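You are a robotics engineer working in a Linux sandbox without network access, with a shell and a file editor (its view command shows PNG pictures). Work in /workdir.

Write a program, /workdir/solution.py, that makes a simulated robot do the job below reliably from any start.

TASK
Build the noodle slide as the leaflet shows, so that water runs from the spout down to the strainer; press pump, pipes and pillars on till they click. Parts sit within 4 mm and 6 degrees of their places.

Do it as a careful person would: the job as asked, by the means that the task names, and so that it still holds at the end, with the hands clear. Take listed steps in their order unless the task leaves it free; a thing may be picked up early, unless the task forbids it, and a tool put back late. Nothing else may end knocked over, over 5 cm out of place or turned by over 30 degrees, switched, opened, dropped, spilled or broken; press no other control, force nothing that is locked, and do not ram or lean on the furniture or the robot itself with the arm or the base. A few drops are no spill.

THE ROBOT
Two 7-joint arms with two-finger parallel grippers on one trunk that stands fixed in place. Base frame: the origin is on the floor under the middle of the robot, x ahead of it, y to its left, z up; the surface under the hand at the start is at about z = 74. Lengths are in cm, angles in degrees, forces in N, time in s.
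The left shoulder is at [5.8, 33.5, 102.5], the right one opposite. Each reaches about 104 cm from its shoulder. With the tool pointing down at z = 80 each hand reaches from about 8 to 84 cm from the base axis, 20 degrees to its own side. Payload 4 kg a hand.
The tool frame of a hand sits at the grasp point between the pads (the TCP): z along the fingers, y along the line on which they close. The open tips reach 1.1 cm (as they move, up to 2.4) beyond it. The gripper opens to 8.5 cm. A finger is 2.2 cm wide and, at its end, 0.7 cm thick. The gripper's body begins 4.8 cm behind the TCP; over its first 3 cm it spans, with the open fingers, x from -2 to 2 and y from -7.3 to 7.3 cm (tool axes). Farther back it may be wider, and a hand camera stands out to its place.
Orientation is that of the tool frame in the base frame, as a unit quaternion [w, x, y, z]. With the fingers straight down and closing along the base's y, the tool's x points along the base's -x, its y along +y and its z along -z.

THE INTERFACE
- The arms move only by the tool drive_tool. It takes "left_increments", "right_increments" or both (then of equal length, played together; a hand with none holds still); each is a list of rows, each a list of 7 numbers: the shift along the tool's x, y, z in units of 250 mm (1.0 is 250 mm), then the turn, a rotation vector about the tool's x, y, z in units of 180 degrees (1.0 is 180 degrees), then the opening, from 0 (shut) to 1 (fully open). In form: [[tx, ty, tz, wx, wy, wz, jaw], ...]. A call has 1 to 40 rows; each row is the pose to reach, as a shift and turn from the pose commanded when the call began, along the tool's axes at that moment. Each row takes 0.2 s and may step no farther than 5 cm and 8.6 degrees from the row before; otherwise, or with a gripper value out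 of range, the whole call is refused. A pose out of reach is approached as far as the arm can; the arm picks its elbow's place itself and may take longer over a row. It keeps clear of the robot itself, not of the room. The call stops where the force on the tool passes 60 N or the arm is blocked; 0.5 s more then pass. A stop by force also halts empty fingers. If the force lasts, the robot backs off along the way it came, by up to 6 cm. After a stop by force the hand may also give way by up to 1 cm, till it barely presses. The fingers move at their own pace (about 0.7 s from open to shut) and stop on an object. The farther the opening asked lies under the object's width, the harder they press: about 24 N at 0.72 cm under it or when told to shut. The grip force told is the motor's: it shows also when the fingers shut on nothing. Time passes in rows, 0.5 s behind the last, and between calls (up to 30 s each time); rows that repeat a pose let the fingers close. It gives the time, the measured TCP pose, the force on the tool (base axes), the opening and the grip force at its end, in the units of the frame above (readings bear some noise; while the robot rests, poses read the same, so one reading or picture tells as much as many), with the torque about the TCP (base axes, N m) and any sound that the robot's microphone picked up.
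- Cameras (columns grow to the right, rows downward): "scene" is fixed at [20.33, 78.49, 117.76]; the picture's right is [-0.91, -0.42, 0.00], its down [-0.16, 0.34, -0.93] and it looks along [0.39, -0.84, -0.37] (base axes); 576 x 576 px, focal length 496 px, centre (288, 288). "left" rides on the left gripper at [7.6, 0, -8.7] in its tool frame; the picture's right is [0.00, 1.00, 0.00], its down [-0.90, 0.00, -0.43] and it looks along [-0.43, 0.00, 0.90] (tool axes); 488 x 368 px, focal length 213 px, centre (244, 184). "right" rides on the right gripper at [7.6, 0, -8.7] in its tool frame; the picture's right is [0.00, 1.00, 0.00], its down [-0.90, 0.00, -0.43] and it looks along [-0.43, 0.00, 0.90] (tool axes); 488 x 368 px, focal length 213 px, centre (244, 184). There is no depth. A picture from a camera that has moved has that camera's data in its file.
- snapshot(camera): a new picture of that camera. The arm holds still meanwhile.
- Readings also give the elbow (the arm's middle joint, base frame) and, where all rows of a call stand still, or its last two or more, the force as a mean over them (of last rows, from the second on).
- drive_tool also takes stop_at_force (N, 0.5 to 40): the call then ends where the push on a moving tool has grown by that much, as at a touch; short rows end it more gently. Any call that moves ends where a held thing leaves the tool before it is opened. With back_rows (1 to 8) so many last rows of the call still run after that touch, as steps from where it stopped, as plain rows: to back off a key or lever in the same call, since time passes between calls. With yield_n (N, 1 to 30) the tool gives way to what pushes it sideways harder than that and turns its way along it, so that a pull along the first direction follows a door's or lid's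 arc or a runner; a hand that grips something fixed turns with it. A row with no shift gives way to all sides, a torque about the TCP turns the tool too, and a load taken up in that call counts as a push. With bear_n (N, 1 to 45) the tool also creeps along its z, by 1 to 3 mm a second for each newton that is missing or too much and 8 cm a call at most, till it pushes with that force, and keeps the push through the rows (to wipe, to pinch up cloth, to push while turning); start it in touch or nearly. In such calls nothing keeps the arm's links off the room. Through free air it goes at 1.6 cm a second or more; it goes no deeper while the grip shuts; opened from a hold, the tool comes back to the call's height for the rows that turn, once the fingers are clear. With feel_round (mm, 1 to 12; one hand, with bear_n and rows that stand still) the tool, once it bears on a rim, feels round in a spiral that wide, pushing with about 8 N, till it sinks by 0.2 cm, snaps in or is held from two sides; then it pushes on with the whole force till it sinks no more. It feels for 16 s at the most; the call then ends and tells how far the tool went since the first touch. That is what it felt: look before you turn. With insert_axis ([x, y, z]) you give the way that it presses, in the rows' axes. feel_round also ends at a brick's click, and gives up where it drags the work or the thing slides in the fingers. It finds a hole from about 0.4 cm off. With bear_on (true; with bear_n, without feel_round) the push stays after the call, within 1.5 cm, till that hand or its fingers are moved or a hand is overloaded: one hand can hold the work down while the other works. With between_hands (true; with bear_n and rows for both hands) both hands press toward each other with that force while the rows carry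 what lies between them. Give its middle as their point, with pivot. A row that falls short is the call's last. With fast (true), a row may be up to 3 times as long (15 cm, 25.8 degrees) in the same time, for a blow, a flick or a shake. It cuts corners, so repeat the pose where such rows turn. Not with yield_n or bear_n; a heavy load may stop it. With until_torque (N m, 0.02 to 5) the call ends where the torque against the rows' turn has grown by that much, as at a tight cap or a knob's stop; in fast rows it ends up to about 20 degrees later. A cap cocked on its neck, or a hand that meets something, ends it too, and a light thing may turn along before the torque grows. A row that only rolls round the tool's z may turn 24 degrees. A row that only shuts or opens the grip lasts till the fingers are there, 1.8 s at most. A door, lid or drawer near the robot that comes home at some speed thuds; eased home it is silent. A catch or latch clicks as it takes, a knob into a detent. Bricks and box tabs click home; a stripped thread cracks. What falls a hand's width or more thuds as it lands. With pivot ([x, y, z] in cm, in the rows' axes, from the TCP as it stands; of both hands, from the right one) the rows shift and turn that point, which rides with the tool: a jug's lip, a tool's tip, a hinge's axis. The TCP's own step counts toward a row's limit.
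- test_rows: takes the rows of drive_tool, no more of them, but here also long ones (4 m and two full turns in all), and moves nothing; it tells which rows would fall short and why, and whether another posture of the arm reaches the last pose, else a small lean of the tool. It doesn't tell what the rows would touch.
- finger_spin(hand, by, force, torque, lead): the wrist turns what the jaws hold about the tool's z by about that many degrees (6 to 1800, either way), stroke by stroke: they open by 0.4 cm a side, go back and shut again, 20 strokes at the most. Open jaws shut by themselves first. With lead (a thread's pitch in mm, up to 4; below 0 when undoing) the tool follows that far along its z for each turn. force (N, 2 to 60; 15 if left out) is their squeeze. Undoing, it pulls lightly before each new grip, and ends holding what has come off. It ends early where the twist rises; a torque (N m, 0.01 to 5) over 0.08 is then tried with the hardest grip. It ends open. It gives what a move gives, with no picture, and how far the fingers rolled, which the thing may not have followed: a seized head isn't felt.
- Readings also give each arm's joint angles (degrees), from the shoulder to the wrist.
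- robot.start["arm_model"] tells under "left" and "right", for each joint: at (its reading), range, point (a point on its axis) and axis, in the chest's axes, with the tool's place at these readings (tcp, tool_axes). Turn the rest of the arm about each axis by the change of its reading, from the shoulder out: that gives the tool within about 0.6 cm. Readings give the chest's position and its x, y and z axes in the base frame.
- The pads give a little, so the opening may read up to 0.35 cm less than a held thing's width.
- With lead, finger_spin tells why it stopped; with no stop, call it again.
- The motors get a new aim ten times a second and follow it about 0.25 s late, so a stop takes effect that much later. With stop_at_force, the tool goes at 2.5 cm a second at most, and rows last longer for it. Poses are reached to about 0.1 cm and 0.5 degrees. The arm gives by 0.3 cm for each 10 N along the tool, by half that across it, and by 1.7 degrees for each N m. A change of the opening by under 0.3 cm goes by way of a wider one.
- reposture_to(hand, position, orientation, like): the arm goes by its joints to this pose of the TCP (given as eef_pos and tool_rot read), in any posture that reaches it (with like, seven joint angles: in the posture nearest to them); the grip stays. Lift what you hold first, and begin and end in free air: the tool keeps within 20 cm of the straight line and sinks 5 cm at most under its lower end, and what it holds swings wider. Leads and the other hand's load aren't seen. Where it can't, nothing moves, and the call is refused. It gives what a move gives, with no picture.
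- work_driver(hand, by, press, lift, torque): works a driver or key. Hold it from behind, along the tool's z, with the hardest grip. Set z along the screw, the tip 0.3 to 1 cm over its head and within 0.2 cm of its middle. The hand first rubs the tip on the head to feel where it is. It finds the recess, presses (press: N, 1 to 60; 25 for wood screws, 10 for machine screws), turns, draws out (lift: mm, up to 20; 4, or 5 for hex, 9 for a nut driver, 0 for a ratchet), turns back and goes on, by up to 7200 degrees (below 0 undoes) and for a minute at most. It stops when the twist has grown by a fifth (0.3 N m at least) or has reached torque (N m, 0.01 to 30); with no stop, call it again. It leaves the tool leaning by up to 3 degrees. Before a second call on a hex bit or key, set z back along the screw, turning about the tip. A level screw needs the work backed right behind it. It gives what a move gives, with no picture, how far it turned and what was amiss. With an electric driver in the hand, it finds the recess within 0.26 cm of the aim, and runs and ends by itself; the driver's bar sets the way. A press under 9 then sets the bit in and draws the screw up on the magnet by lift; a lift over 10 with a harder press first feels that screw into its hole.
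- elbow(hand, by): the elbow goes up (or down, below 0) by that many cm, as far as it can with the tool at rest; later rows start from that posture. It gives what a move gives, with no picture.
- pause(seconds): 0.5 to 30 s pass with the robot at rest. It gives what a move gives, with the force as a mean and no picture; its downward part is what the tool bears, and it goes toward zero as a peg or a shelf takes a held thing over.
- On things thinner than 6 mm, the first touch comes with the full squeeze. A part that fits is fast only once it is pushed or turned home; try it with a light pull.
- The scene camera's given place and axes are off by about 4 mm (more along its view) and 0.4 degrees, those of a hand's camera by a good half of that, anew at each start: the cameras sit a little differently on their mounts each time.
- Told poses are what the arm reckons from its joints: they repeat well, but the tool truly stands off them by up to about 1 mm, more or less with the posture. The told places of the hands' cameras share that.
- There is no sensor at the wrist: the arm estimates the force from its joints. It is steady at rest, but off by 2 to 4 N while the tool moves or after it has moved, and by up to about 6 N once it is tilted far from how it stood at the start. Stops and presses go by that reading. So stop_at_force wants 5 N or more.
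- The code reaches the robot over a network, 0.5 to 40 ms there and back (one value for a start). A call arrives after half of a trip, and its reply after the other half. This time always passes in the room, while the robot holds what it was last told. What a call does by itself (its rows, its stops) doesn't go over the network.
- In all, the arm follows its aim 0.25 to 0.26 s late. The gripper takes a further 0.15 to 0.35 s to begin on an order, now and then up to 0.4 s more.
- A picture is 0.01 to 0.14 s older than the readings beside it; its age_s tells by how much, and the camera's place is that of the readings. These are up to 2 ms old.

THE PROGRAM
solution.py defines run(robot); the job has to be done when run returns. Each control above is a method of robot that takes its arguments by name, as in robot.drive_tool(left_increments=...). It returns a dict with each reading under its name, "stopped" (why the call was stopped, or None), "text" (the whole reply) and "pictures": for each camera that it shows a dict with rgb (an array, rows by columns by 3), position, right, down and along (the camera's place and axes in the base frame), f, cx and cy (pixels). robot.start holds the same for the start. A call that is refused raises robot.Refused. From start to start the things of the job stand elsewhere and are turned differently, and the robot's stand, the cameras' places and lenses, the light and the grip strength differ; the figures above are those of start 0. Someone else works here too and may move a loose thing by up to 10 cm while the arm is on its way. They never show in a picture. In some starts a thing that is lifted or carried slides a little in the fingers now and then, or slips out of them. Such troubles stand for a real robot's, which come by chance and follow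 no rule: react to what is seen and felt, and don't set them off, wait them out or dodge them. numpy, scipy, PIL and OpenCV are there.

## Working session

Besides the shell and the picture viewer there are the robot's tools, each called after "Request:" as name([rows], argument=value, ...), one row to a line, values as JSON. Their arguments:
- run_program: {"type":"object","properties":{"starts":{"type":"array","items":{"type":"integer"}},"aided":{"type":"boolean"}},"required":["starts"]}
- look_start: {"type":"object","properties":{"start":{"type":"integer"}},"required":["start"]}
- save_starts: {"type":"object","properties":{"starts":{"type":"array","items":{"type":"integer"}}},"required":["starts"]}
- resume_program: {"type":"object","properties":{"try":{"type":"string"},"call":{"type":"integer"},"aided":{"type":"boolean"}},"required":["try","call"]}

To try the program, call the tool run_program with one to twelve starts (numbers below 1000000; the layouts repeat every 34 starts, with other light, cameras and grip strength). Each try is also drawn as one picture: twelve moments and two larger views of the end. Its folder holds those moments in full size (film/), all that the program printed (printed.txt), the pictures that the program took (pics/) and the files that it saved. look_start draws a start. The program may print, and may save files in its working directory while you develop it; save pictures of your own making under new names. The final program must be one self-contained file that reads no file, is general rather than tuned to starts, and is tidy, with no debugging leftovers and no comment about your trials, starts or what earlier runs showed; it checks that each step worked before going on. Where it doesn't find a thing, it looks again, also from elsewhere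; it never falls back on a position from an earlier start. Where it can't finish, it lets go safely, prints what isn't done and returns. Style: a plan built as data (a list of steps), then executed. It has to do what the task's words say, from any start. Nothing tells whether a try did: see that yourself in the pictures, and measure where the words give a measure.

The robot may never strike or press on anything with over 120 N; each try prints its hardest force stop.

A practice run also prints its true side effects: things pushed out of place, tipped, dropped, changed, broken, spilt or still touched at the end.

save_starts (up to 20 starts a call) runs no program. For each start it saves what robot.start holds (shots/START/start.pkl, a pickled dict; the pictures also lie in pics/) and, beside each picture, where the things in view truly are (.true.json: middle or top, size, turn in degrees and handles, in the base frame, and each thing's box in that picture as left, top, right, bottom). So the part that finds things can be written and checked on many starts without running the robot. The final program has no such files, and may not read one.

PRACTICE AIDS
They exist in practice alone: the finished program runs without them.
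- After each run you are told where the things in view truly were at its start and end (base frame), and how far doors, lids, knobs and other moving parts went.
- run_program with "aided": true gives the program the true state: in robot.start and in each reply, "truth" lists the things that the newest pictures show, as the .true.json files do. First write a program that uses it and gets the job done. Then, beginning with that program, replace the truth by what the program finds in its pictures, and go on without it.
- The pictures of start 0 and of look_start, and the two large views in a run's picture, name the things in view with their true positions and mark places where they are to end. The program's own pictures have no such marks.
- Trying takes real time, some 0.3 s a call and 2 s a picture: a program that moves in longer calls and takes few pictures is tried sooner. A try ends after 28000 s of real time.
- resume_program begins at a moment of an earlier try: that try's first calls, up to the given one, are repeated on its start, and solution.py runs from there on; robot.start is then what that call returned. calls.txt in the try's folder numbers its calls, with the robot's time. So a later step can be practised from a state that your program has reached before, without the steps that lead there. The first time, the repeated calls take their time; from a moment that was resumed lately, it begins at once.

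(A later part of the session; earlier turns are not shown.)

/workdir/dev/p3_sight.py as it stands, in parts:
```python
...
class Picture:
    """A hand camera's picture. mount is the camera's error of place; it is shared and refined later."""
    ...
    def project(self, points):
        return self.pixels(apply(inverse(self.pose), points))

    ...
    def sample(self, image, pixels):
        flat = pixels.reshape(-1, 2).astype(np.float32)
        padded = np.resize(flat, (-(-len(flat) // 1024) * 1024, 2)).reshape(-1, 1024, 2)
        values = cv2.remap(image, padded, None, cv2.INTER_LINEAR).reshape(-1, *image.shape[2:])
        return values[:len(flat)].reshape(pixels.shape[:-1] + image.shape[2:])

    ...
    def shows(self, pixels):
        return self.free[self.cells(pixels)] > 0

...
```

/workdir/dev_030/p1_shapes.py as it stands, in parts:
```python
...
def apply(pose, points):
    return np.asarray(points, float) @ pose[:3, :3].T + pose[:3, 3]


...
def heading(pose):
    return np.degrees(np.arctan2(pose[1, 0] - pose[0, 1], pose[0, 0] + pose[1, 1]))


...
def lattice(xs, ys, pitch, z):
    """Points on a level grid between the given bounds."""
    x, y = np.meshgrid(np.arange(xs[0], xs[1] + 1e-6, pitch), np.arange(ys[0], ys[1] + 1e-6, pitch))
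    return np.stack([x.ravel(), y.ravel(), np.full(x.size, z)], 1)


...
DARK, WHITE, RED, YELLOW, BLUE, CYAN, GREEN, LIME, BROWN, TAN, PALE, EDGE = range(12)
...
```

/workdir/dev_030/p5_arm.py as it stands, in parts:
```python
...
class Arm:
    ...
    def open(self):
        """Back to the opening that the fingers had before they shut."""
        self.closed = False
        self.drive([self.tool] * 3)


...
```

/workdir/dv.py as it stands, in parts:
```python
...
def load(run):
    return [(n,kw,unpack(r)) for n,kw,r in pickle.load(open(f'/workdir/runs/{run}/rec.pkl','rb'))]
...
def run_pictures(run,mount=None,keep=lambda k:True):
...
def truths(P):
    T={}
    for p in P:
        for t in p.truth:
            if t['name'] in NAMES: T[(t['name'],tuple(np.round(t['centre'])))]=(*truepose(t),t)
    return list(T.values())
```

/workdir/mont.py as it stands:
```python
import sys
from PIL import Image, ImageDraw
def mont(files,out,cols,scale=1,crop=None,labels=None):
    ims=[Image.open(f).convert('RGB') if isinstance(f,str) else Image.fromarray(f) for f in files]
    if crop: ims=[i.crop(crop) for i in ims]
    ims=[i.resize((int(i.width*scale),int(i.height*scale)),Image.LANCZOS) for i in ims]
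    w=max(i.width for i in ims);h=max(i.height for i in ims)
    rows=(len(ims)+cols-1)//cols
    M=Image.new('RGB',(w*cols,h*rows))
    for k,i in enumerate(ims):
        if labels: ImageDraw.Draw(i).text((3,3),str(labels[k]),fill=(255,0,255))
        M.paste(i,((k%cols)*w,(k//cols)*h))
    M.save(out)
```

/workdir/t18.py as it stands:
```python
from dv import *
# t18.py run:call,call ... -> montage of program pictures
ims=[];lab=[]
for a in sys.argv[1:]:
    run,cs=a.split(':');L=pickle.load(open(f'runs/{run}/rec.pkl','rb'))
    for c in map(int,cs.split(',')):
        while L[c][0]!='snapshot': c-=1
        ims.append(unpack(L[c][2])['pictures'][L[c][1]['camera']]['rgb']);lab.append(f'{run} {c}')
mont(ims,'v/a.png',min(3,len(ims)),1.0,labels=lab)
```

```bash
cd /workdir && awk '/attempt  set a chute on the red/{f=1} f' runs/033_start112/trace.txt | grep -v -E "misfit|unwind|look_again|!! (pick|fit_part)|track_basin|find_toppled" | cut -c1-185 | head -60
```

```text
[321] attempt  set a chute on the red pillar 0
[321]    !! attempt the chute isn't to be seen
[338]     find_parts ->  chute:[39.7 34.9] brown pipe:[ 75.5 -39.2] spout:[33.  0.] 7s
[338] attempt  set a chute on the red pillar 0
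[338] pick  T(2.0 left chute <[39.7  34.89 74.  ] yaw105.1 lean0.0> tilt0 o5.9 [0.  0.  3.7] 0 0)
[343]     relocate ->  chute<[39.   34.75 74.  ] yaw111.8 lean0.0> 
[345]       {'stop_at_force': 9.0} -> [38.96, 34.66, 77.8] F[-0.5, 1.9, 2.1] w5.92  
[349]     pick ->  w4.41 hold <[ 1.46  0.01 -0.05] yaw0.2 lean0.3> 23s
[354]     check_hold -> ([ 0.02 -0.01 -0.08 -0.01  0.47 -0.18] 0.42)
[356]       {'stop_at_force': 8.0} -> [42.87, 0.14, 95.1] F[-0.7, 0.6, 1.5] w4.41 stopped in row 6 (left hand): the force on the tool changed by as much 
[357]       {'bear_n': 12.0} -> [42.89, 0.09, 95.07] F[-0.9, 3.9, 10.0] w4.41  
[358]       {'bear_n': 8.0, 'feel_round': 5} -> [42.37, 0.39, 94.79] F[0.7, -3.5, 6.3] w4.41  
[358]     seat -> False gap 1.13 51s
[362]     check_hold -> ([ 0.02  0.02  0.02  0.01 11.2  -0.22] 0.27)
[364]       {'stop_at_force': 8.0} -> [42.79, 0.04, 95.08] F[-0.3, 1.6, 3.7] w4.41 stopped in row 6 (left hand): the force on the tool changed by as much 
[365]       {'bear_n': 12.0} -> [42.79, 0.09, 95.02] F[-3.4, 2.5, 10.6] w4.41  
[366]       {'bear_n': 8.0, 'feel_round': 5} -> [42.49, 0.56, 94.83] F[-4.5, -0.4, 7.7] w4.41  
[366]     seat -> False gap 1.15 32s
[370]     check_hold -> ([-0.01 -0.   -0.43  0.01  0.61  0.09] 0.27)
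[372]       {'stop_at_force': 8.0} -> [42.93, 0.08, 94.91] F[-2.6, 0.0, 3.2] w4.41 stopped in row 4 (left hand): the force on the tool changed by as much 
[373]       {'bear_n': 12.0} -> [42.94, 0.06, 94.88] F[-1.0, 0.4, 9.3] w4.41  
[374]       {'bear_n': 8.0, 'feel_round': 5} -> [43.48, 0.39, 94.85] F[-4.3, 2.6, 10.3] w4.41  
[374]     seat -> False gap 1.59 30s
[374]    !! attempt the chute doesn't go on
[379]     check_hold -> ([ 0.01 -0.01  0.02 -0.01  0.85 -0.11] 0.30)
[381]       {'stop_at_force': 8.0} -> [39.12, 34.62, 77.63] F[-0.8, -0.6, 1.3] w4.41 stopped in row 7 (left hand): the force on the tool changed by as much 
[384]     relocate ->  chute<[38.44 36.06 74.  ] yaw110.4 lean0.0> 
[384]     set_down ->   13s
[403]     find_parts ->  chute:None brown pipe:[ 75.7 -39.2] spout:[33.  0.] 
[403] attempt  set a chute on the red pillar 1
[403]    !! attempt the chute isn't to be seen
[421]     find_parts ->  chute:[38.7 34.9] brown pipe:[ 75.7 -39.2] spout:[33.  0.] 
[421] attempt  set a chute on the red pillar 1
[421] pick  T(2.7 left chute <[38.68 34.87 74.  ] yaw110.7 lean0.0> tilt18 o5.9 [0.  0.  3.7] 0 0)
[426]     relocate ->  chute<[38.78 34.94 74.  ] yaw111.0 lean0.0> 
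[428]       {'stop_at_force': 9.0} -> [38.69, 34.89, 77.76] F[-0.4, -1.3, 2.4] w5.92  
[432]     pick ->  w4.41 hold <[-0.06  0.03 -0.03] yaw0.4 lean0.2> 21s
[436]     check_hold -> ([ 0.   -0.01 -0.15 -0.02 -0.6   0.14] 0.26)
[438]       {'stop_at_force': 8.0} -> [42.87, -1.47, 94.9] F[-0.7, 1.1, -0.6] w4.41 stopped in row 7 (left hand): the force on the tool changed by as much 
[439]       {'bear_n': 12.0} -> [42.8, -1.61, 93.7] F[-4.2, 3.2, 11.9] w4.41  
[439]     seat -> True gap 0.11 14s
[442]     fit_part ->   39s
[442] attempt  press the brown pipe onto the green pipe 0
[442] pick  T(3.0 right brown pipe <[ 75.68 -39.22  74.  ] yaw7.6 lean0.0> tilt0 o3.3 [0.  0.  5.2] 165 180)
[446]     relocate ->  brown pipe<[ 75.9  -39.11  74.  ] yaw172.6 lean0.0> 
[448]       {'stop_at_force': 9.0} -> [75.88, -39.14, 79.17] F[0.4, -0.1, 0.4] w3.28  
[452]     pick ->  w1.76 hold <[ 0.03 -0.06 -0.04] yaw-0.2 lean0.4> 10s
[456]     check_hold -> ([ 0.02  0.01  0.01 -0.02 -0.34  0.  ] 0.37)
[458]       {'stop_at_force': 8.0} -> [47.01, 1.44, 93.73] F[1.1, 0.3, 0.7] w1.76 stopped in row 12 (right hand): the force on the tool changed by as mu snap
[458]     seat -> True gap 0.09 12s
[461]     fit_part ->   25s
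[461] attempt  set the spout on the brown pipe, over the top chute 0
[461] pick  T(3.7 left spout <[33.  0. 74.] yaw-110.3 lean0.0> tilt0 o4.7 [0.  0.  2.9] 0 0)
[466]     relocate ->  spout<[33.1  0.1 74. ] yaw79.8 lean0.0> 
[466]    !! attempt the spout isn't where it was
[484]     find_parts ->  spout:[33.1  0.1] 
[484] attempt  set the spout on the brown pipe, over the top chute 0
[484] pick  T(3.4 left spout <[33.06  0.13 74.  ] yaw75.0 lean0.0> tilt0 o4.7 [0.  0.  2.9] 0 0)
[488]     relocate ->  spout<[33.04  0.11 74.  ] yaw75.6 lean0.0> 
[490]       {'stop_at_force': 9.0} -> [33.03, 0.13, 78.65] F[-1.2, 1.8, 0.3] w4.77 stopped in row 7 (left hand): the force on the tool changed by as much 
```

```bash
cd /workdir && python t18.py 033_start112:343,349,354,370,466,488
```

```text
(no output)
```

View /workdir/v/a.png

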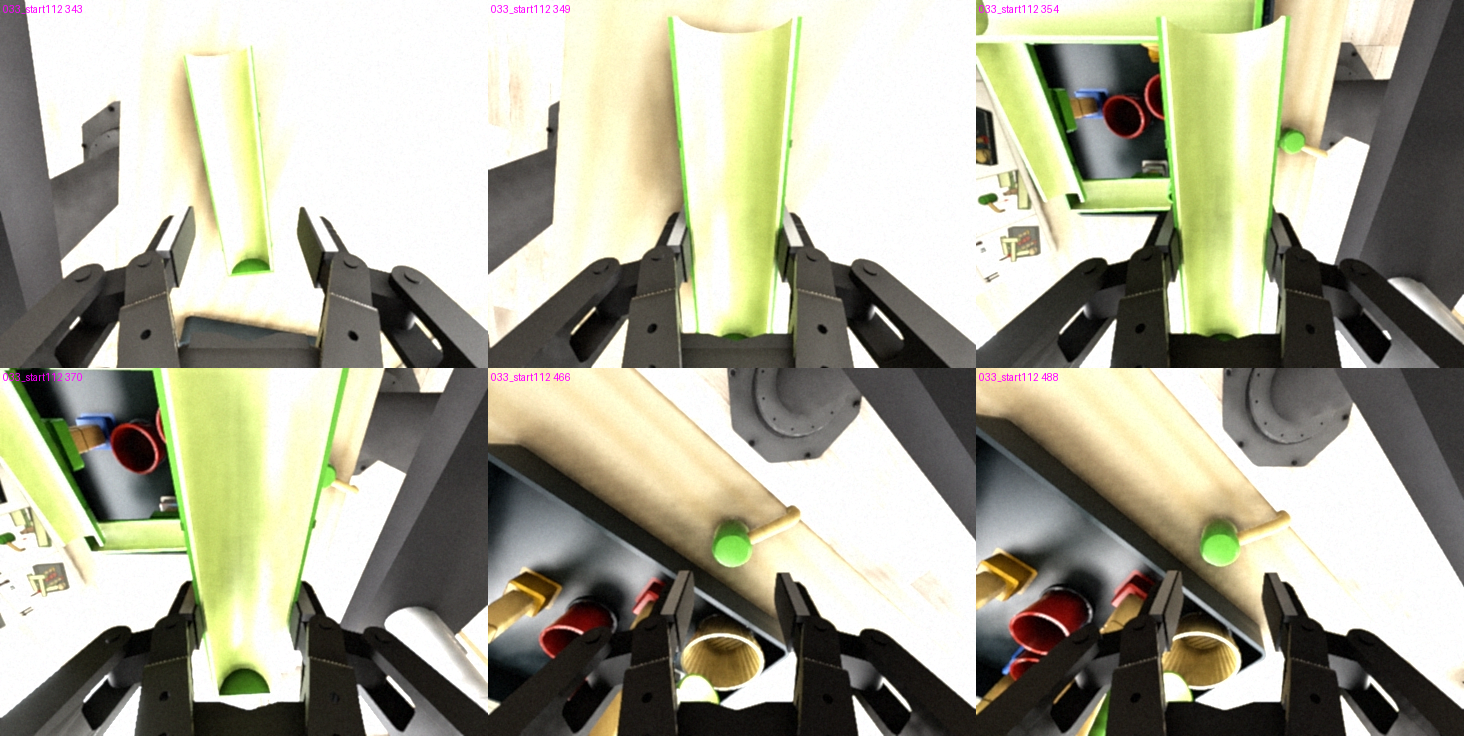

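```bash
cd /workdir && cat > t61.py <<'EOF'
from dv import *
out=[]
for d in sorted(glob.glob('shots/*/start.pkl'),key=lambda s:int(s.split('/')[1])):
    s=pickle.load(open(d,'rb'));r=[]
    for h in('left','right'):
        p=Picture(s['pictures'][h],8.5,np.zeros(6));px=p.project(lattice((40,75),(-50,40),1.0,74));c=p.sample(p.rgb,px[p.shows(px)])
        r.append(np.percentile(c.mean(1),70))
    out.append((int(d.split('/')[1]),*r))
o=np.array(out);print(len(o),np.percentile(o[:,1:],[0,5,25,50,75,90,95,100]).round())
print([(int(a),round(b),round(c)) for a,b,c in o if max(b,c)>243])
EOF
python t61.py; cat > t62.py <<'EOF'
from dv import *
P,m=run_pictures('033_start112',keep=lambda k:k in(466,488))
p=P[0];T=[t for t in truths(P) if t[0]=='spout'][0][1];print(T[:3,3],heading(T))
u=p.project(apply(T,[(x,0,2.4) for x in(2.5,3.5,4.5)]+[(x,y,2.4) for x in(3,4.5) for y in(-1.2,1.2)]));print(p.sample(p.rgb,u).round(),p.gains)
c=(220,130,360,230);cr=lambda a:cv2.resize(a[c[1]:c[3],c[0]:c[2]],None,fx=3,fy=3,interpolation=cv2.INTER_NEAREST)
g=lambda a:np.dstack([a*255]*3).astype(np.uint8)
cv2.imwrite('v/a.png',np.hstack([cr(p.rgb.astype(np.uint8)),cr(g(p.shades[PALE])),cr(g(p.shades[TAN]))])[...,::-1])
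EOF
python t62.py
```

```text
120 [121. 153. 173. 188. 198. 210. 220. 246.]
[(79, 170, 246)]
[33.04477631  0.08959647 74.        ] 157.0
[[236. 209. 129.]
 [240. 211. 129.]
 [243. 217. 134.]
 [252. 244. 199.]
 [198. 173. 125.]
 [255. 253. 210.]
 [218. 193. 147.]] [1.018494  1.        1.0085863]
```

View /workdir/v/a.png

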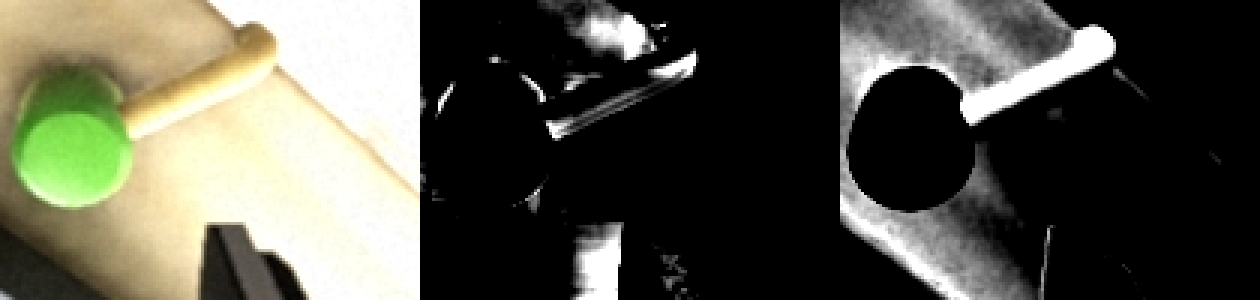

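```bash
cd /workdir && cat t47.py | head -12; python t47.py 033_start104:66.1:30.4 033_start113:69.2:-29.8 032_start76:63.8:4 032_start76:44.4:-3.3; python - <<'EOF'
import pickle
for run in('033_start104','033_start113','032_start76'):
    L=pickle.load(open(f'/workdir/runs/{run}/rec.pkl','rb'));seen=set()
    for n,kw,r in L[::-1][:30]:
        for t in r.get('truth') or []:
            k=(t['name'],tuple(round(c) for c in t['centre']))
            if k not in seen and t.get('tilt',0)>5: seen.add(k);print(run,{a:b for a,b in t.items() if a not in('box','handles')})
EOF
```

```text
from dv import *
# t47.py run ... : the last survey picture that shows the basin best
ims=[];lab=[]
for a in sys.argv[1:]:
    run,x,y=a.split(':');L=pickle.load(open(f'runs/{run}/rec.pkl','rb'));tgt=np.array([float(x),float(y),76]);c=[]
    for k in range(len(L)-1,len(L)-45,-1):
        if L[k][0]=='snapshot':
            s=L[k][2]['pictures'][L[k][1]['camera']];v=tgt-s['position'];d=v@s['along']
            u=np.array([v@s['right'],v@s['down']])/d*s['f']+(s['cx'],s['cy'])
            if d>0 and 70<u[0]<418 and 50<u[1]<215: c.append((np.linalg.norm(v),k,u))
    for _,k,u in sorted(c,key=lambda t:t[0])[:1]:
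        im=unpack(L[k][2])['pictures'][L[k][1]['camera']]['rgb'];u=u.astype(int)
033_start104 {'name': 'green chute', 'centre': [66.1, 30.4, 75.9], 'size': [18.3, 4.5, 4.8], 'yaw': 52.0, 'tilt': 79, 'foot_top_z': [73.1, 78.6]}
033_start113 {'name': 'noodle strainer', 'centre': [69.2, -29.8, 77.3], 'size': [7.8, 7.8, 4.0], 'yaw': -151.0, 'tilt': 73, 'foot_top_z': [71.5, 83.0]}
033_start113 {'name': 'noodle strainer', 'centre': [69.5, -29.5, 77.3], 'size': [7.8, 7.8, 4.0], 'yaw': -151.0, 'tilt': 73, 'foot_top_z': [71.4, 83.1]}
032_start76 {'name': 'green chute', 'centre': [63.8, 4.0, 75.9], 'size': [18.3, 4.5, 4.8], 'yaw': -66.0, 'tilt': 79, 'foot_top_z': [73.1, 78.6]}
032_start76 {'name': 'green chute', 'centre': [44.4, -3.3, 75.7], 'size': [18.3, 4.5, 4.8], 'yaw': 107.0, 'tilt': 176, 'foot_top_z': [72.6, 78.8]}
032_start76 {'name': 'green chute', 'centre': [66.2, -17.5, 75.9], 'size': [18.3, 4.5, 4.8], 'yaw': -128.0, 'tilt': 79, 'foot_top_z': [73.1, 78.6]}
032_start76 {'name': 'blue filter sleeve', 'centre': [50.6, -8.2, 75.4], 'size': [4.4, 4.4, 2.8], 'yaw': 49.0, 'tilt': 180, 'foot_top_z': [74.0, 76.8]}
032_start76 {'name': 'red relish pot', 'centre': [62.0, -29.3, 76.3], 'size': [5.0, 5.0, 4.0], 'yaw': 45.0, 'tilt': 86, 'foot_top_z': [72.8, 79.9]}
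032_start76 {'name': 'red relish pot', 'centre': [67.5, 6.9, 76.3], 'size': [5.0, 5.0, 4.0], 'yaw': 109.0, 'tilt': 86, 'foot_top_z': [72.7, 79.9]}
032_start76 {'name': 'red pillar', 'centre': [61.7, 1.3, 82.5], 'size': [3.2, 3.2, 16.8], 'yaw': -178.0, 'tilt': 149, 'foot_top_z': [74.3, 90.7]}
032_start76 {'name': 'yellow pillar', 'centre': [69.5, 10.9, 82.5], 'size': [3.2, 3.2, 12.8], 'yaw': -95.0, 'tilt': 149, 'foot_top_z': [76.0, 89.0]}
032_start76 {'name': 'blue pillar', 'centre': [78.7, 3.9, 78.1], 'size': [3.2, 3.2, 8.8], 'yaw': -180.0, 'tilt': 149, 'foot_top_z': [73.3, 82.9]}
032_start76 {'name': 'white pillar', 'centre': [72.8, -6.5, 81.6], 'size': [3.2, 3.2, 4.8], 'yaw': 0.0, 'tilt': 149, 'foot_top_z': [78.5, 84.7]}
032_start76 {'name': 'little white pump', 'centre': [67.8, -2.6, 85.2], 'size': [3.6, 3.6, 4.8], 'yaw': -84.0, 'tilt': 149, 'foot_top_z': [81.9, 88.5]}
032_start76 {'name': 'long green pipe', 'centre': [64.5, -1.3, 79.3], 'size': [2.7, 2.7, 11.8], 'yaw': 146.0, 'tilt': 149, 'foot_top_z': [73.4, 85.2]}
032_start76 {'name': 'short brown pipe', 'centre': [74.1, 24.1, 75.1], 'size': [2.7, 2.7, 8.6], 'yaw': 105.0, 'tilt': 95, 'foot_top_z': [72.9, 77.4]}
```

View /workdir/v/a.png

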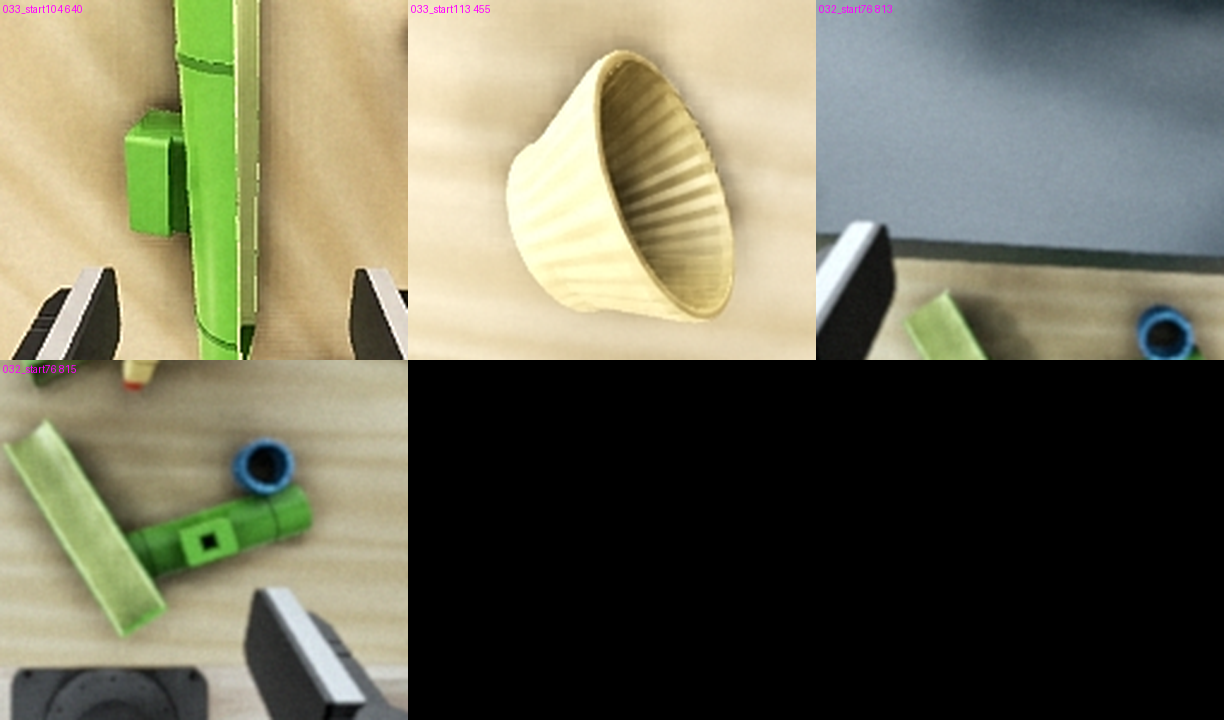

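```bash
cd /workdir && awk '/strainer slipped/{f=1} f' runs/033_start113/trace.txt | grep -E "find_toppled|plan_detour|pick|relocate|stop_at" | cut -c1-200 | head -12; python - <<'EOF'
import pickle
L=pickle.load(open('/workdir/runs/033_start113/rec.pkl','rb'))
for k,(n,kw,r) in enumerate(L[125:175],125):
    if n=='drive_tool':
        h='left' if 'left_increments' in kw else 'right'
        if kw[h+'_increments'][-1][6]==0: print(k,r[h+'_eef_pos'],r[h+'_grip_width'],r['stopped'])
EOF
```

```text
[155]     find_toppled ->  strainer:[ 69.2 -29.5  77.2]75 23s
[155]     plan_detour -> (T(0.5 right strainer <[ 67.86 -28.12  76.74] yaw-45.3 lean75.2> tilt48 o8.5 [-0.01  0.    1.99] 195 165) <[ 33.28 -17.28  76.74] yaw45.0 lean75.2>)  7s
[155] pick  T(0.5 right strainer <[ 67.86 -28.12  76.74] yaw-45.3 lean75.2> tilt48 o8.5 [-0.01  0.    1.99] 195 165)
[158]     relocate ->  strainer<[ 67.98 -28.12  76.74] yaw149.8 lean75.2> 
[160]       {'stop_at_force': 9.0} -> [69.35, -29.53, 77.24] F[-1.8, 1.6, 0.3] w8.47  
[163]    !! pick the fingers missed the strainer
[184]     find_toppled ->   10s
[203]     find_toppled ->   8s
[222]     find_toppled ->   22s
[240]     find_toppled ->  strainer:[ 67.8 -29.8  74.3]43 27s
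[240] pick  T(5.9 right strainer <[ 66.47 -29.44  72.85] yaw-14.5 lean43.2> tilt36 o8.5 [0.  0.  4.2] 180 315)
[243]     relocate ->  strainerNone 
133 [65.32, -24.38, 78.26] 7.75 None
135 [65.28, -24.42, 92.32] 0.0 stopped in row 5 (right hand): the held thing left the tool; the commanded pose is now the measured one
163 [69.34, -29.46, 77.27] 7.68 None
```

```bash
cd /workdir; ls; wc -l dev/*.py; cat mk.sh; cp -r dev dev_033
```

```text
chk.py
close.pkl
dev
dev_016
dev_022
dev_030
dv.py
e.py
ed.py
fake.py
gains.npy
gains_old.npy
lab_start.pkl
mk.sh
mont.py
mount0.pkl
o1.txt
o2.txt
o3.txt
o4.txt
pics
runs
sc_022_start37.pkl
sc_022_start47.pkl
sc_022_start49.pkl
sc_022_start53.pkl
sc_022_start70.pkl
shots
solution.py
spout.pkl
spout_scan.npy
spout_scan2.npy
start0
t1.py
t10.py
t11.py
t12.py
t13.py
t14.py
t15.py
t16.py
t17.py
t18.py
t19.py
t2.py
t20.py
t21.py
t22.py
t23.py
t24.py
t25.py
t26.py
t27.py
t28.py
t29.py
t3.py
t30.py
t31.py
t32.py
t33.py
t34.py
t35.py
t36.py
t37.py
t38.py
t39.py
t4.py
t40.py
t41.py
t42.py
t43.py
t44.py
t45.py
t46.py
t47.py
t48.py
t49.py
t5.py
t50.py
t51.py
t52.py
t53.py
t54.py
t55.py
t56.py
t57.py
t58.py
t59.py
t6.py
t60.py
t61.py
t62.py
t7.py
t8.py
t9.py
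util.py
v
    69 dev/base.py
    19 dev/e1.py
    54 dev/e2.py
    34 dev/e3.py
    42 dev/e4.py
    19 dev/e5.py
    13 dev/e6.py
   153 dev/p1_shapes.py
   156 dev/p2_kit.py
   264 dev/p3_sight.py
    95 dev/p4_search.py
   152 dev/p5_arm.py
   307 dev/p6_scene.py
   237 dev/p7_plan.py
   317 dev/p8_build.py
   109 dev/rec.py
  2040 total
#!/bin/bash
cd /workdir; cat dev/p1_shapes.py dev/p2_kit.py dev/p3_sight.py dev/p4_search.py dev/p5_arm.py dev/p6_scene.py dev/p7_plan.py dev/p8_build.py > solution.py
[ "$1" = final ] || cat dev/rec.py >> solution.py
python -c "import solution" && wc -l solution.py
```

```bash
cd /workdir; cat dev/p1*.py dev/p2*.py
```

```text
"""Builds the noodle slide in the order of its leaflet.

Every part is known as a small mesh. The hand cameras find the parts by fitting these meshes to
their pictures, a planner chooses hand, grip and path by reach and clearance, and each step of
PLAN is checked by feel and by sight before the next one begins. Lengths in cm, angles in degrees.
"""
import itertools
from collections import Counter, namedtuple

import cv2
import numpy as np
from scipy.spatial import cKDTree
from scipy.spatial.transform import Rotation

# ---------------------------------------------------------------- poses (4 x 4 matrices)

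UP = np.array([0.0, 0.0, 1.0])


def shift(x=0.0, y=0.0, z=0.0):
    pose = np.eye(4)
    pose[:3, 3] = x, y, z
    return pose


def turn(x=0.0, y=0.0, z=0.0):
    """The turn by a rotation vector."""
    pose = np.eye(4)
    pose[:3, :3] = cv2.Rodrigues(np.radians([x, y, z], dtype=float))[0]
    return pose


def twist(v):
    return shift(*v[:3]) @ turn(*v[3:6])


def inverse(pose):
    back = np.eye(4)
    back[:3, :3] = pose[:3, :3].T
    back[:3, 3] = -pose[:3, 3] @ pose[:3, :3]
    return back


def apply(pose, points):
    return np.asarray(points, float) @ pose[:3, :3].T + pose[:3, 3]


def rotation_vector(pose):
    return Rotation.from_matrix(pose[:3, :3]).as_rotvec(degrees=True)


def angle_between(a, b):
    return np.linalg.norm(rotation_vector(inverse(a) @ b))


def turned_about(pose, point, vector):
    return shift(*point) @ turn(*vector) @ shift(*-np.asarray(point)) @ pose


def heading(pose):
    return np.degrees(np.arctan2(pose[1, 0] - pose[0, 1], pose[0, 0] + pose[1, 1]))


def lean(pose):
    return np.degrees(np.arccos(np.clip(pose[2, 2], -1, 1)))


def is_fallen(pose):
    return bool(lean(pose) > 45)


def distance(a, b):
    return np.linalg.norm(a[:3, 3] - b[:3, 3])


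def wrapped(angle, period=360.0):
    return (angle + period / 2) % period - period / 2


def unit(v):
    return v / (np.linalg.norm(v, axis=-1, keepdims=True) + 1e-12)


def lattice(xs, ys, pitch, z):
    """Points on a level grid between the given bounds."""
    x, y = np.meshgrid(np.arange(xs[0], xs[1] + 1e-6, pitch), np.arange(ys[0], ys[1] + 1e-6, pitch))
    return np.stack([x.ravel(), y.ravel(), np.full(x.size, z)], 1)


# ---------------------------------------------------------------- meshes

# EDGE isn't a colour: it stands for any sharp change of colour.
DARK, WHITE, RED, YELLOW, BLUE, CYAN, GREEN, LIME, BROWN, TAN, PALE, EDGE = range(12)


def skin(rings, colour):
    """Triangles from each ring of points to the next, and their colours."""
    a, b, c, d = rings[:-1, :-1], rings[:-1, 1:], rings[1:, 1:], rings[1:, :-1]
    triangles = np.stack([np.stack([a, b, c], 2), np.stack([a, c, d], 2)], 2).reshape(-1, 3, 3)
    return triangles, np.repeat(np.broadcast_to(colour, len(a)), 2 * a.shape[1])


def lathe(profile, colour, sides=24, arc=360.0, start=0.0):
    """The skin swept by a profile of (radius, height) that runs outward, up and inward."""
    angles = np.radians(start + np.linspace(0, arc, sides + 1))
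    return skin(np.array([[(r * np.cos(a), r * np.sin(a), z) for a in angles] for r, z in profile]), colour)


def square(profile, colour):
    """The same with a square section; the profile gives half widths."""
    return lathe([(r * np.sqrt(2), z) for r, z in profile], colour, 4, start=45)


def block(low, high, colour):
    triangles, colours = square([(0, 0), (0.5, 0), (0.5, 1), (0, 1)], colour)
    return (triangles + (0.5, 0.5, 0)) * np.subtract(high, low) + low, colours


def moved(pose, piece):
    return apply(pose, piece[0]), piece[1]


class Mesh:
    """Coloured triangles, the edges between them and a cloud of points on them."""

    def __init__(self, *pieces):
        corners = np.concatenate([p[0] for p in pieces])
        normals = np.cross(corners[:, 1] - corners[:, 0], corners[:, 2] - corners[:, 0])
        areas = np.linalg.norm(normals, axis=1) / 2
        real = areas > 1e-6
        self.corners, self.normals = corners[real], unit(normals[real])
        self.colours = np.concatenate([p[1] for p in pieces])[real]
        self.low, self.high = corners.min((0, 1)), corners.max((0, 1))
        self.box = np.array([(self.low, self.high)])
        self.middle = (self.low + self.high) / 2
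        self.radius = np.linalg.norm(corners - self.middle, axis=2).max()

        self.vertices, index = np.unique(self.corners.reshape(-1, 3).round(4) + 0.0, axis=0, return_inverse=True)
        sharing = {}
        for face, triple in enumerate(index.reshape(-1, 3)):
            for pair in itertools.combinations(sorted(triple), 2):
                sharing.setdefault(pair, []).append(face)
        self.ends = self.vertices[np.array(list(sharing))]
        self.sides = np.array([(faces[0], faces[-1]) for faces in sharing.values()])
        first, second = self.sides.T
        self.creases = ((np.sum(self.normals[first] * self.normals[second], 1) < 0.77)
                        | (self.colours[first] != self.colours[second]) | (first == second))

        random = np.random.default_rng(0)
        self.cloud_faces = random.choice(real.sum(), int(min(5 * areas.sum(), 4000)) + 20, p=areas[real] / areas[real].sum())
        mix = random.dirichlet((1, 1, 1), len(self.cloud_faces))
        self.cloud = np.einsum("nk,nkd->nd", mix, self.corners[self.cloud_faces])
        self.points = np.concatenate([self.cloud, self.vertices])


# ---------------------------------------------------------------- the kit

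TABLE = 74.0
FLOOR = 0.6
PEG = 1.0
POSTS = {"red": (-8.5, 1.6), "yellow": (-1.6, -8.5), "blue": (8.5, -1.6), "white": (1.6, 8.5)}
PUMP_PEG = (-4.5, 4.5)
STRAINER_RING = (-9.1, 9.5)
POT_RINGS = ((-2.1, -2.55), (3.5, -0.37))


def pillar_mesh(height, colour):
    shoulder = height - 1.3
    return Mesh(square([(0, 0), (0.7, 0), (1.58, 0), (1.58, 1.8), (0.98, 1.8), (0.98, shoulder), (0.68, shoulder),
                        (0.68, height - 0.05), (0, height - 0.05)], [DARK] + [colour] * 3 + [TAN] * 2 + [colour] * 2))


def pipe_mesh(height, colour):
    shoulder = height - 1.3
    return Mesh(lathe([(0, 0), (1.35, 0), (1.35, 1.5), (0.9, 2.0), (0.9, shoulder), (0.62, shoulder), (0.62, height),
                       (0.42, height), (0.42, shoulder), (0, shoulder)], [colour] * 7 + [DARK] * 2, 20))


def pump_mesh():
    return Mesh(lathe([(0, 0), (0.65, 0), (1.82, 0), (1.82, 3.25), (1.6, 3.48), (0.63, 3.48), (0.63, 4.78), (0.42, 4.78),
                       (0.42, 3.5), (0, 3.5)], [DARK] + [WHITE] * 6 + [DARK] * 2))


def cup_mesh(foot, rim, colour, rim_colour):
    return Mesh(lathe([(0, 0), (foot, 0), (foot, 0.75), (rim, 4), (rim - 0.22, 4), (foot - 0.22, 0.4), (0, 0.4)],
                      [colour] * 3 + [rim_colour] + [colour] * 2, 28))


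def chute_mesh():
    """Water runs along +x; the socket stands at the origin."""
    back, wall, mouth, outer, inner = -9.11, -8.81, 9.14, 2.22, 1.97
    trough = [lathe([(0, back), (outer, back), (outer, mouth), (inner, mouth), (inner, wall), (0, wall)],
                    [GREEN, GREEN, LIME, LIME, GREEN], 12, 180, -90),
              block((0, -outer, back), (0.01, outer, wall), GREEN)]
    trough += [block((0, side, wall), (0.01, side + outer - inner, mouth), GREEN) for side in (-outer, inner)]
    return Mesh(*[moved(shift(z=4.1) @ turn(y=94.1), piece) for piece in trough],
                block((-1.95, -1.4, 0), (1.95, 1.4, 1.5), GREEN))


def spout_mesh():
    """The nozzle points along +x; the cap stands at the origin."""
    circle = [(0, 0.47 * np.cos(a), 0.47 * np.sin(a)) for a in np.linspace(0, 2 * np.pi, 13)]
    bend = [shift(5.0, 0, 1.6) @ turn(y=angle) @ shift(z=0.8) for angle in (0, 30, 60, 90)]
    path = [bend[0] @ shift(-3.4), *bend, bend[-1] @ shift(0.9)]
    return Mesh(lathe([(0, 0), (1.61, 0), (1.61, 2.8), (1.3, 3.18), (0, 3.18)], GREEN),
                skin(np.array([apply(pose, circle) for pose in path]), PALE))


def mark_pieces():
    """The basin's coloured plates and pegs."""
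    plates = [moved(shift(*POSTS[name], FLOOR), square([(1.94, 0), (0.68, 0), (0.68, PEG), (0, PEG)], colour))
              for name, colour in (("red", RED), ("yellow", YELLOW), ("blue", BLUE), ("white", WHITE))]
    return plates + [moved(shift(*PUMP_PEG, FLOOR), lathe([(0.61, 0), (0.61, PEG), (0, PEG)], WHITE, 16))]


def wall_pieces():
    x, y = 14.0, 14.8
    return [block((*low, 0), (*high, 3.55), DARK) for low, high in
            (((-x, -y), (0.4 - x, y)), ((x - 0.4, -y), (x, y)), ((-x, -y), (x, 0.4 - y)), ((-x, y - 0.4), (x, y)))]


def ring_pieces():
    return [moved(shift(*place, FLOOR), lathe([(inner + 0.35, 0), (inner + 0.35, 0.55), (inner, 0.55), (inner, 0)], DARK))
            for place, inner in ((STRAINER_RING, 2.95), (POT_RINGS[0], 2.35), (POT_RINGS[1], 2.35))]


def leaflet_piece(ys, zs, colour):
    return moved(turn(y=27), block((0, ys[0], zs[0]), (0.1, ys[1], zs[1]), colour))


MARKS = Mesh(*mark_pieces())
BASIN = Mesh(*mark_pieces(), *wall_pieces(), *ring_pieces())
LEAFLET = Mesh(leaflet_piece((-21, 21), (0, 29.7), WHITE))
LEAFLET_PRINT = Mesh(*[leaflet_piece((y - 3, y + 3), (z, z + 4), DARK) for y in range(-16, 17, 8) for z in (11, 20)],
                     *[leaflet_piece(ys, (2, 7.5), DARK) for ys in ((-18, -11), (-6, 2))],
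                     *[leaflet_piece((-21, 21), zs, WHITE) for zs in ((0, 1), (8.6, 9.8), (16.5, 19))],
                     *[leaflet_piece(ys, (0, 9), WHITE) for ys in ((-21, -18.5), (-10, -7), (3.5, 5), (19.8, 21))])


def side_rest(mesh):
    """The pose in which a round or square mesh lies on its side, with its middle over the origin."""
    rest = min((turn(y=angle) for angle in np.arange(70, 110, 0.25)),
               key=lambda pose: apply(pose, mesh.cloud.mean(0))[2] - apply(pose, mesh.vertices)[:, 2].min())
    return shift(-apply(rest, mesh.middle)[0], 0, -apply(rest, mesh.vertices)[:, 2].min()) @ rest


class Kind:
    """A sort of part. It looks the same after a turn by period (0: after any turn), and it is
    gripped with the TCP at height over its foot, where it is width wide. A part that has the
    table's colour is spotted by its cue, a piece of its outline."""

    def __init__(self, name, mesh, period, height, width, cue=None):
        self.name, self.mesh, self.period, self.height, self.width = name, mesh, period, height, width
        self.cue = cue or mesh
        self.fallen = side_rest(mesh) if period < 360 else None

    def alike(self, pose, reference):
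        """Of the poses that look like this one, the one nearest to the reference."""
        spin = heading(inverse(pose) @ reference)
        return pose @ turn(z=spin - wrapped(spin, self.period) if self.period else spin)


CHUTE = Kind("chute", chute_mesh(), 360, 3.7, 4.4)
RED_PILLAR = Kind("red pillar", pillar_mesh(16.8, RED), 90, 13.0, 2.0)
YELLOW_PILLAR = Kind("yellow pillar", pillar_mesh(12.8, YELLOW), 90, 9.0, 2.0)
BLUE_PILLAR = Kind("blue pillar", pillar_mesh(8.8, BLUE), 90, 5.4, 2.0)
WHITE_PILLAR = Kind("white pillar", pillar_mesh(4.8, WHITE), 90, 2.9, 3.2)
POT = Kind("red pot", cup_mesh(2.2, 2.48, RED, RED), 0, 3.5, 4.95)
STRAINER = Kind("strainer", cup_mesh(2.83, 3.87, TAN, PALE), 0, 4.2, 7.75, Mesh(lathe([(3.95, 4), (3.55, 4)], EDGE)))
SLEEVE = Kind("blue sleeve", Mesh(lathe([(1.9, 0), (2.16, 0), (2.16, 2.8), (1.9, 2.8), (1.9, 0)], CYAN)), 0, 3.0, 4.35)
GREEN_PIPE = Kind("green pipe", pipe_mesh(11.8, GREEN), 0, 8.2, 1.8)
BROWN_PIPE = Kind("brown pipe", pipe_mesh(8.6, BROWN), 0, 5.2, 1.8)
SPOUT = Kind("spout", spout_mesh(), 360, 2.9, 3.2)
PUMP = Kind("pump", pump_mesh(), 0, 3.0, 3.6)

# The easiest to tell come first.
KIT = [CHUTE] * 4 + [POT] * 2 + [RED_PILLAR, YELLOW_PILLAR, SLEEVE, BLUE_PILLAR, BROWN_PIPE, GREEN_PIPE, SPOUT,
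                                 STRAINER, PUMP, WHITE_PILLAR]


# ---------------------------------------------------------------- the plan

Step = namedtuple("Step", "text kind place depth clicks")


def at(spot, z=FLOOR, yaw=0.0):
    """A place in the basin's frame."""
    return shift(*spot, z) @ turn(z=yaw)


# depth is how far the part slides from first touch to its seat.
PLAN = [
    Step("press the pump onto the round peg", PUMP, at(PUMP_PEG), 1.0, True),
    Step("slip the blue sleeve over the pump", SLEEVE, at(PUMP_PEG), 3.5, False),
    Step("set a red pot into the near ring", POT, at(POT_RINGS[0]), 0.6, False),
    Step("set a red pot into the far ring", POT, at(POT_RINGS[1]), 0.6, False),
    Step("set the strainer into the large ring", STRAINER, at(STRAINER_RING), 0.6, False),
    Step("press the green pipe onto the pump", GREEN_PIPE, at(PUMP_PEG, 4.0), 1.3, True),
    Step("press the white pillar onto the white peg", WHITE_PILLAR, at(POSTS["white"]), 1.0, True),
    Step("press the blue pillar onto the blue peg", BLUE_PILLAR, at(POSTS["blue"]), 1.0, True),
    Step("press the yellow pillar onto the yellow peg", YELLOW_PILLAR, at(POSTS["yellow"]), 1.0, True),
    Step("press the red pillar onto the red peg", RED_PILLAR, at(POSTS["red"]), 1.0, True),
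    Step("set a chute on the white pillar", CHUTE, at(POSTS["white"], 4.0, 180), 1.3, False),
    Step("set a chute on the blue pillar", CHUTE, at(POSTS["blue"], 8.0, 90), 1.3, False),
    Step("set a chute on the yellow pillar", CHUTE, at(POSTS["yellow"], 12.0, 0), 1.3, False),
    Step("set a chute on the red pillar", CHUTE, at(POSTS["red"], 16.0, -90), 1.3, False),
    Step("press the brown pipe onto the green pipe", BROWN_PIPE, at(PUMP_PEG, 14.4), 1.3, True),
    Step("set the spout on the brown pipe, over the top chute", SPOUT, at(PUMP_PEG, 21.6, 135), 1.3, False),
]
```

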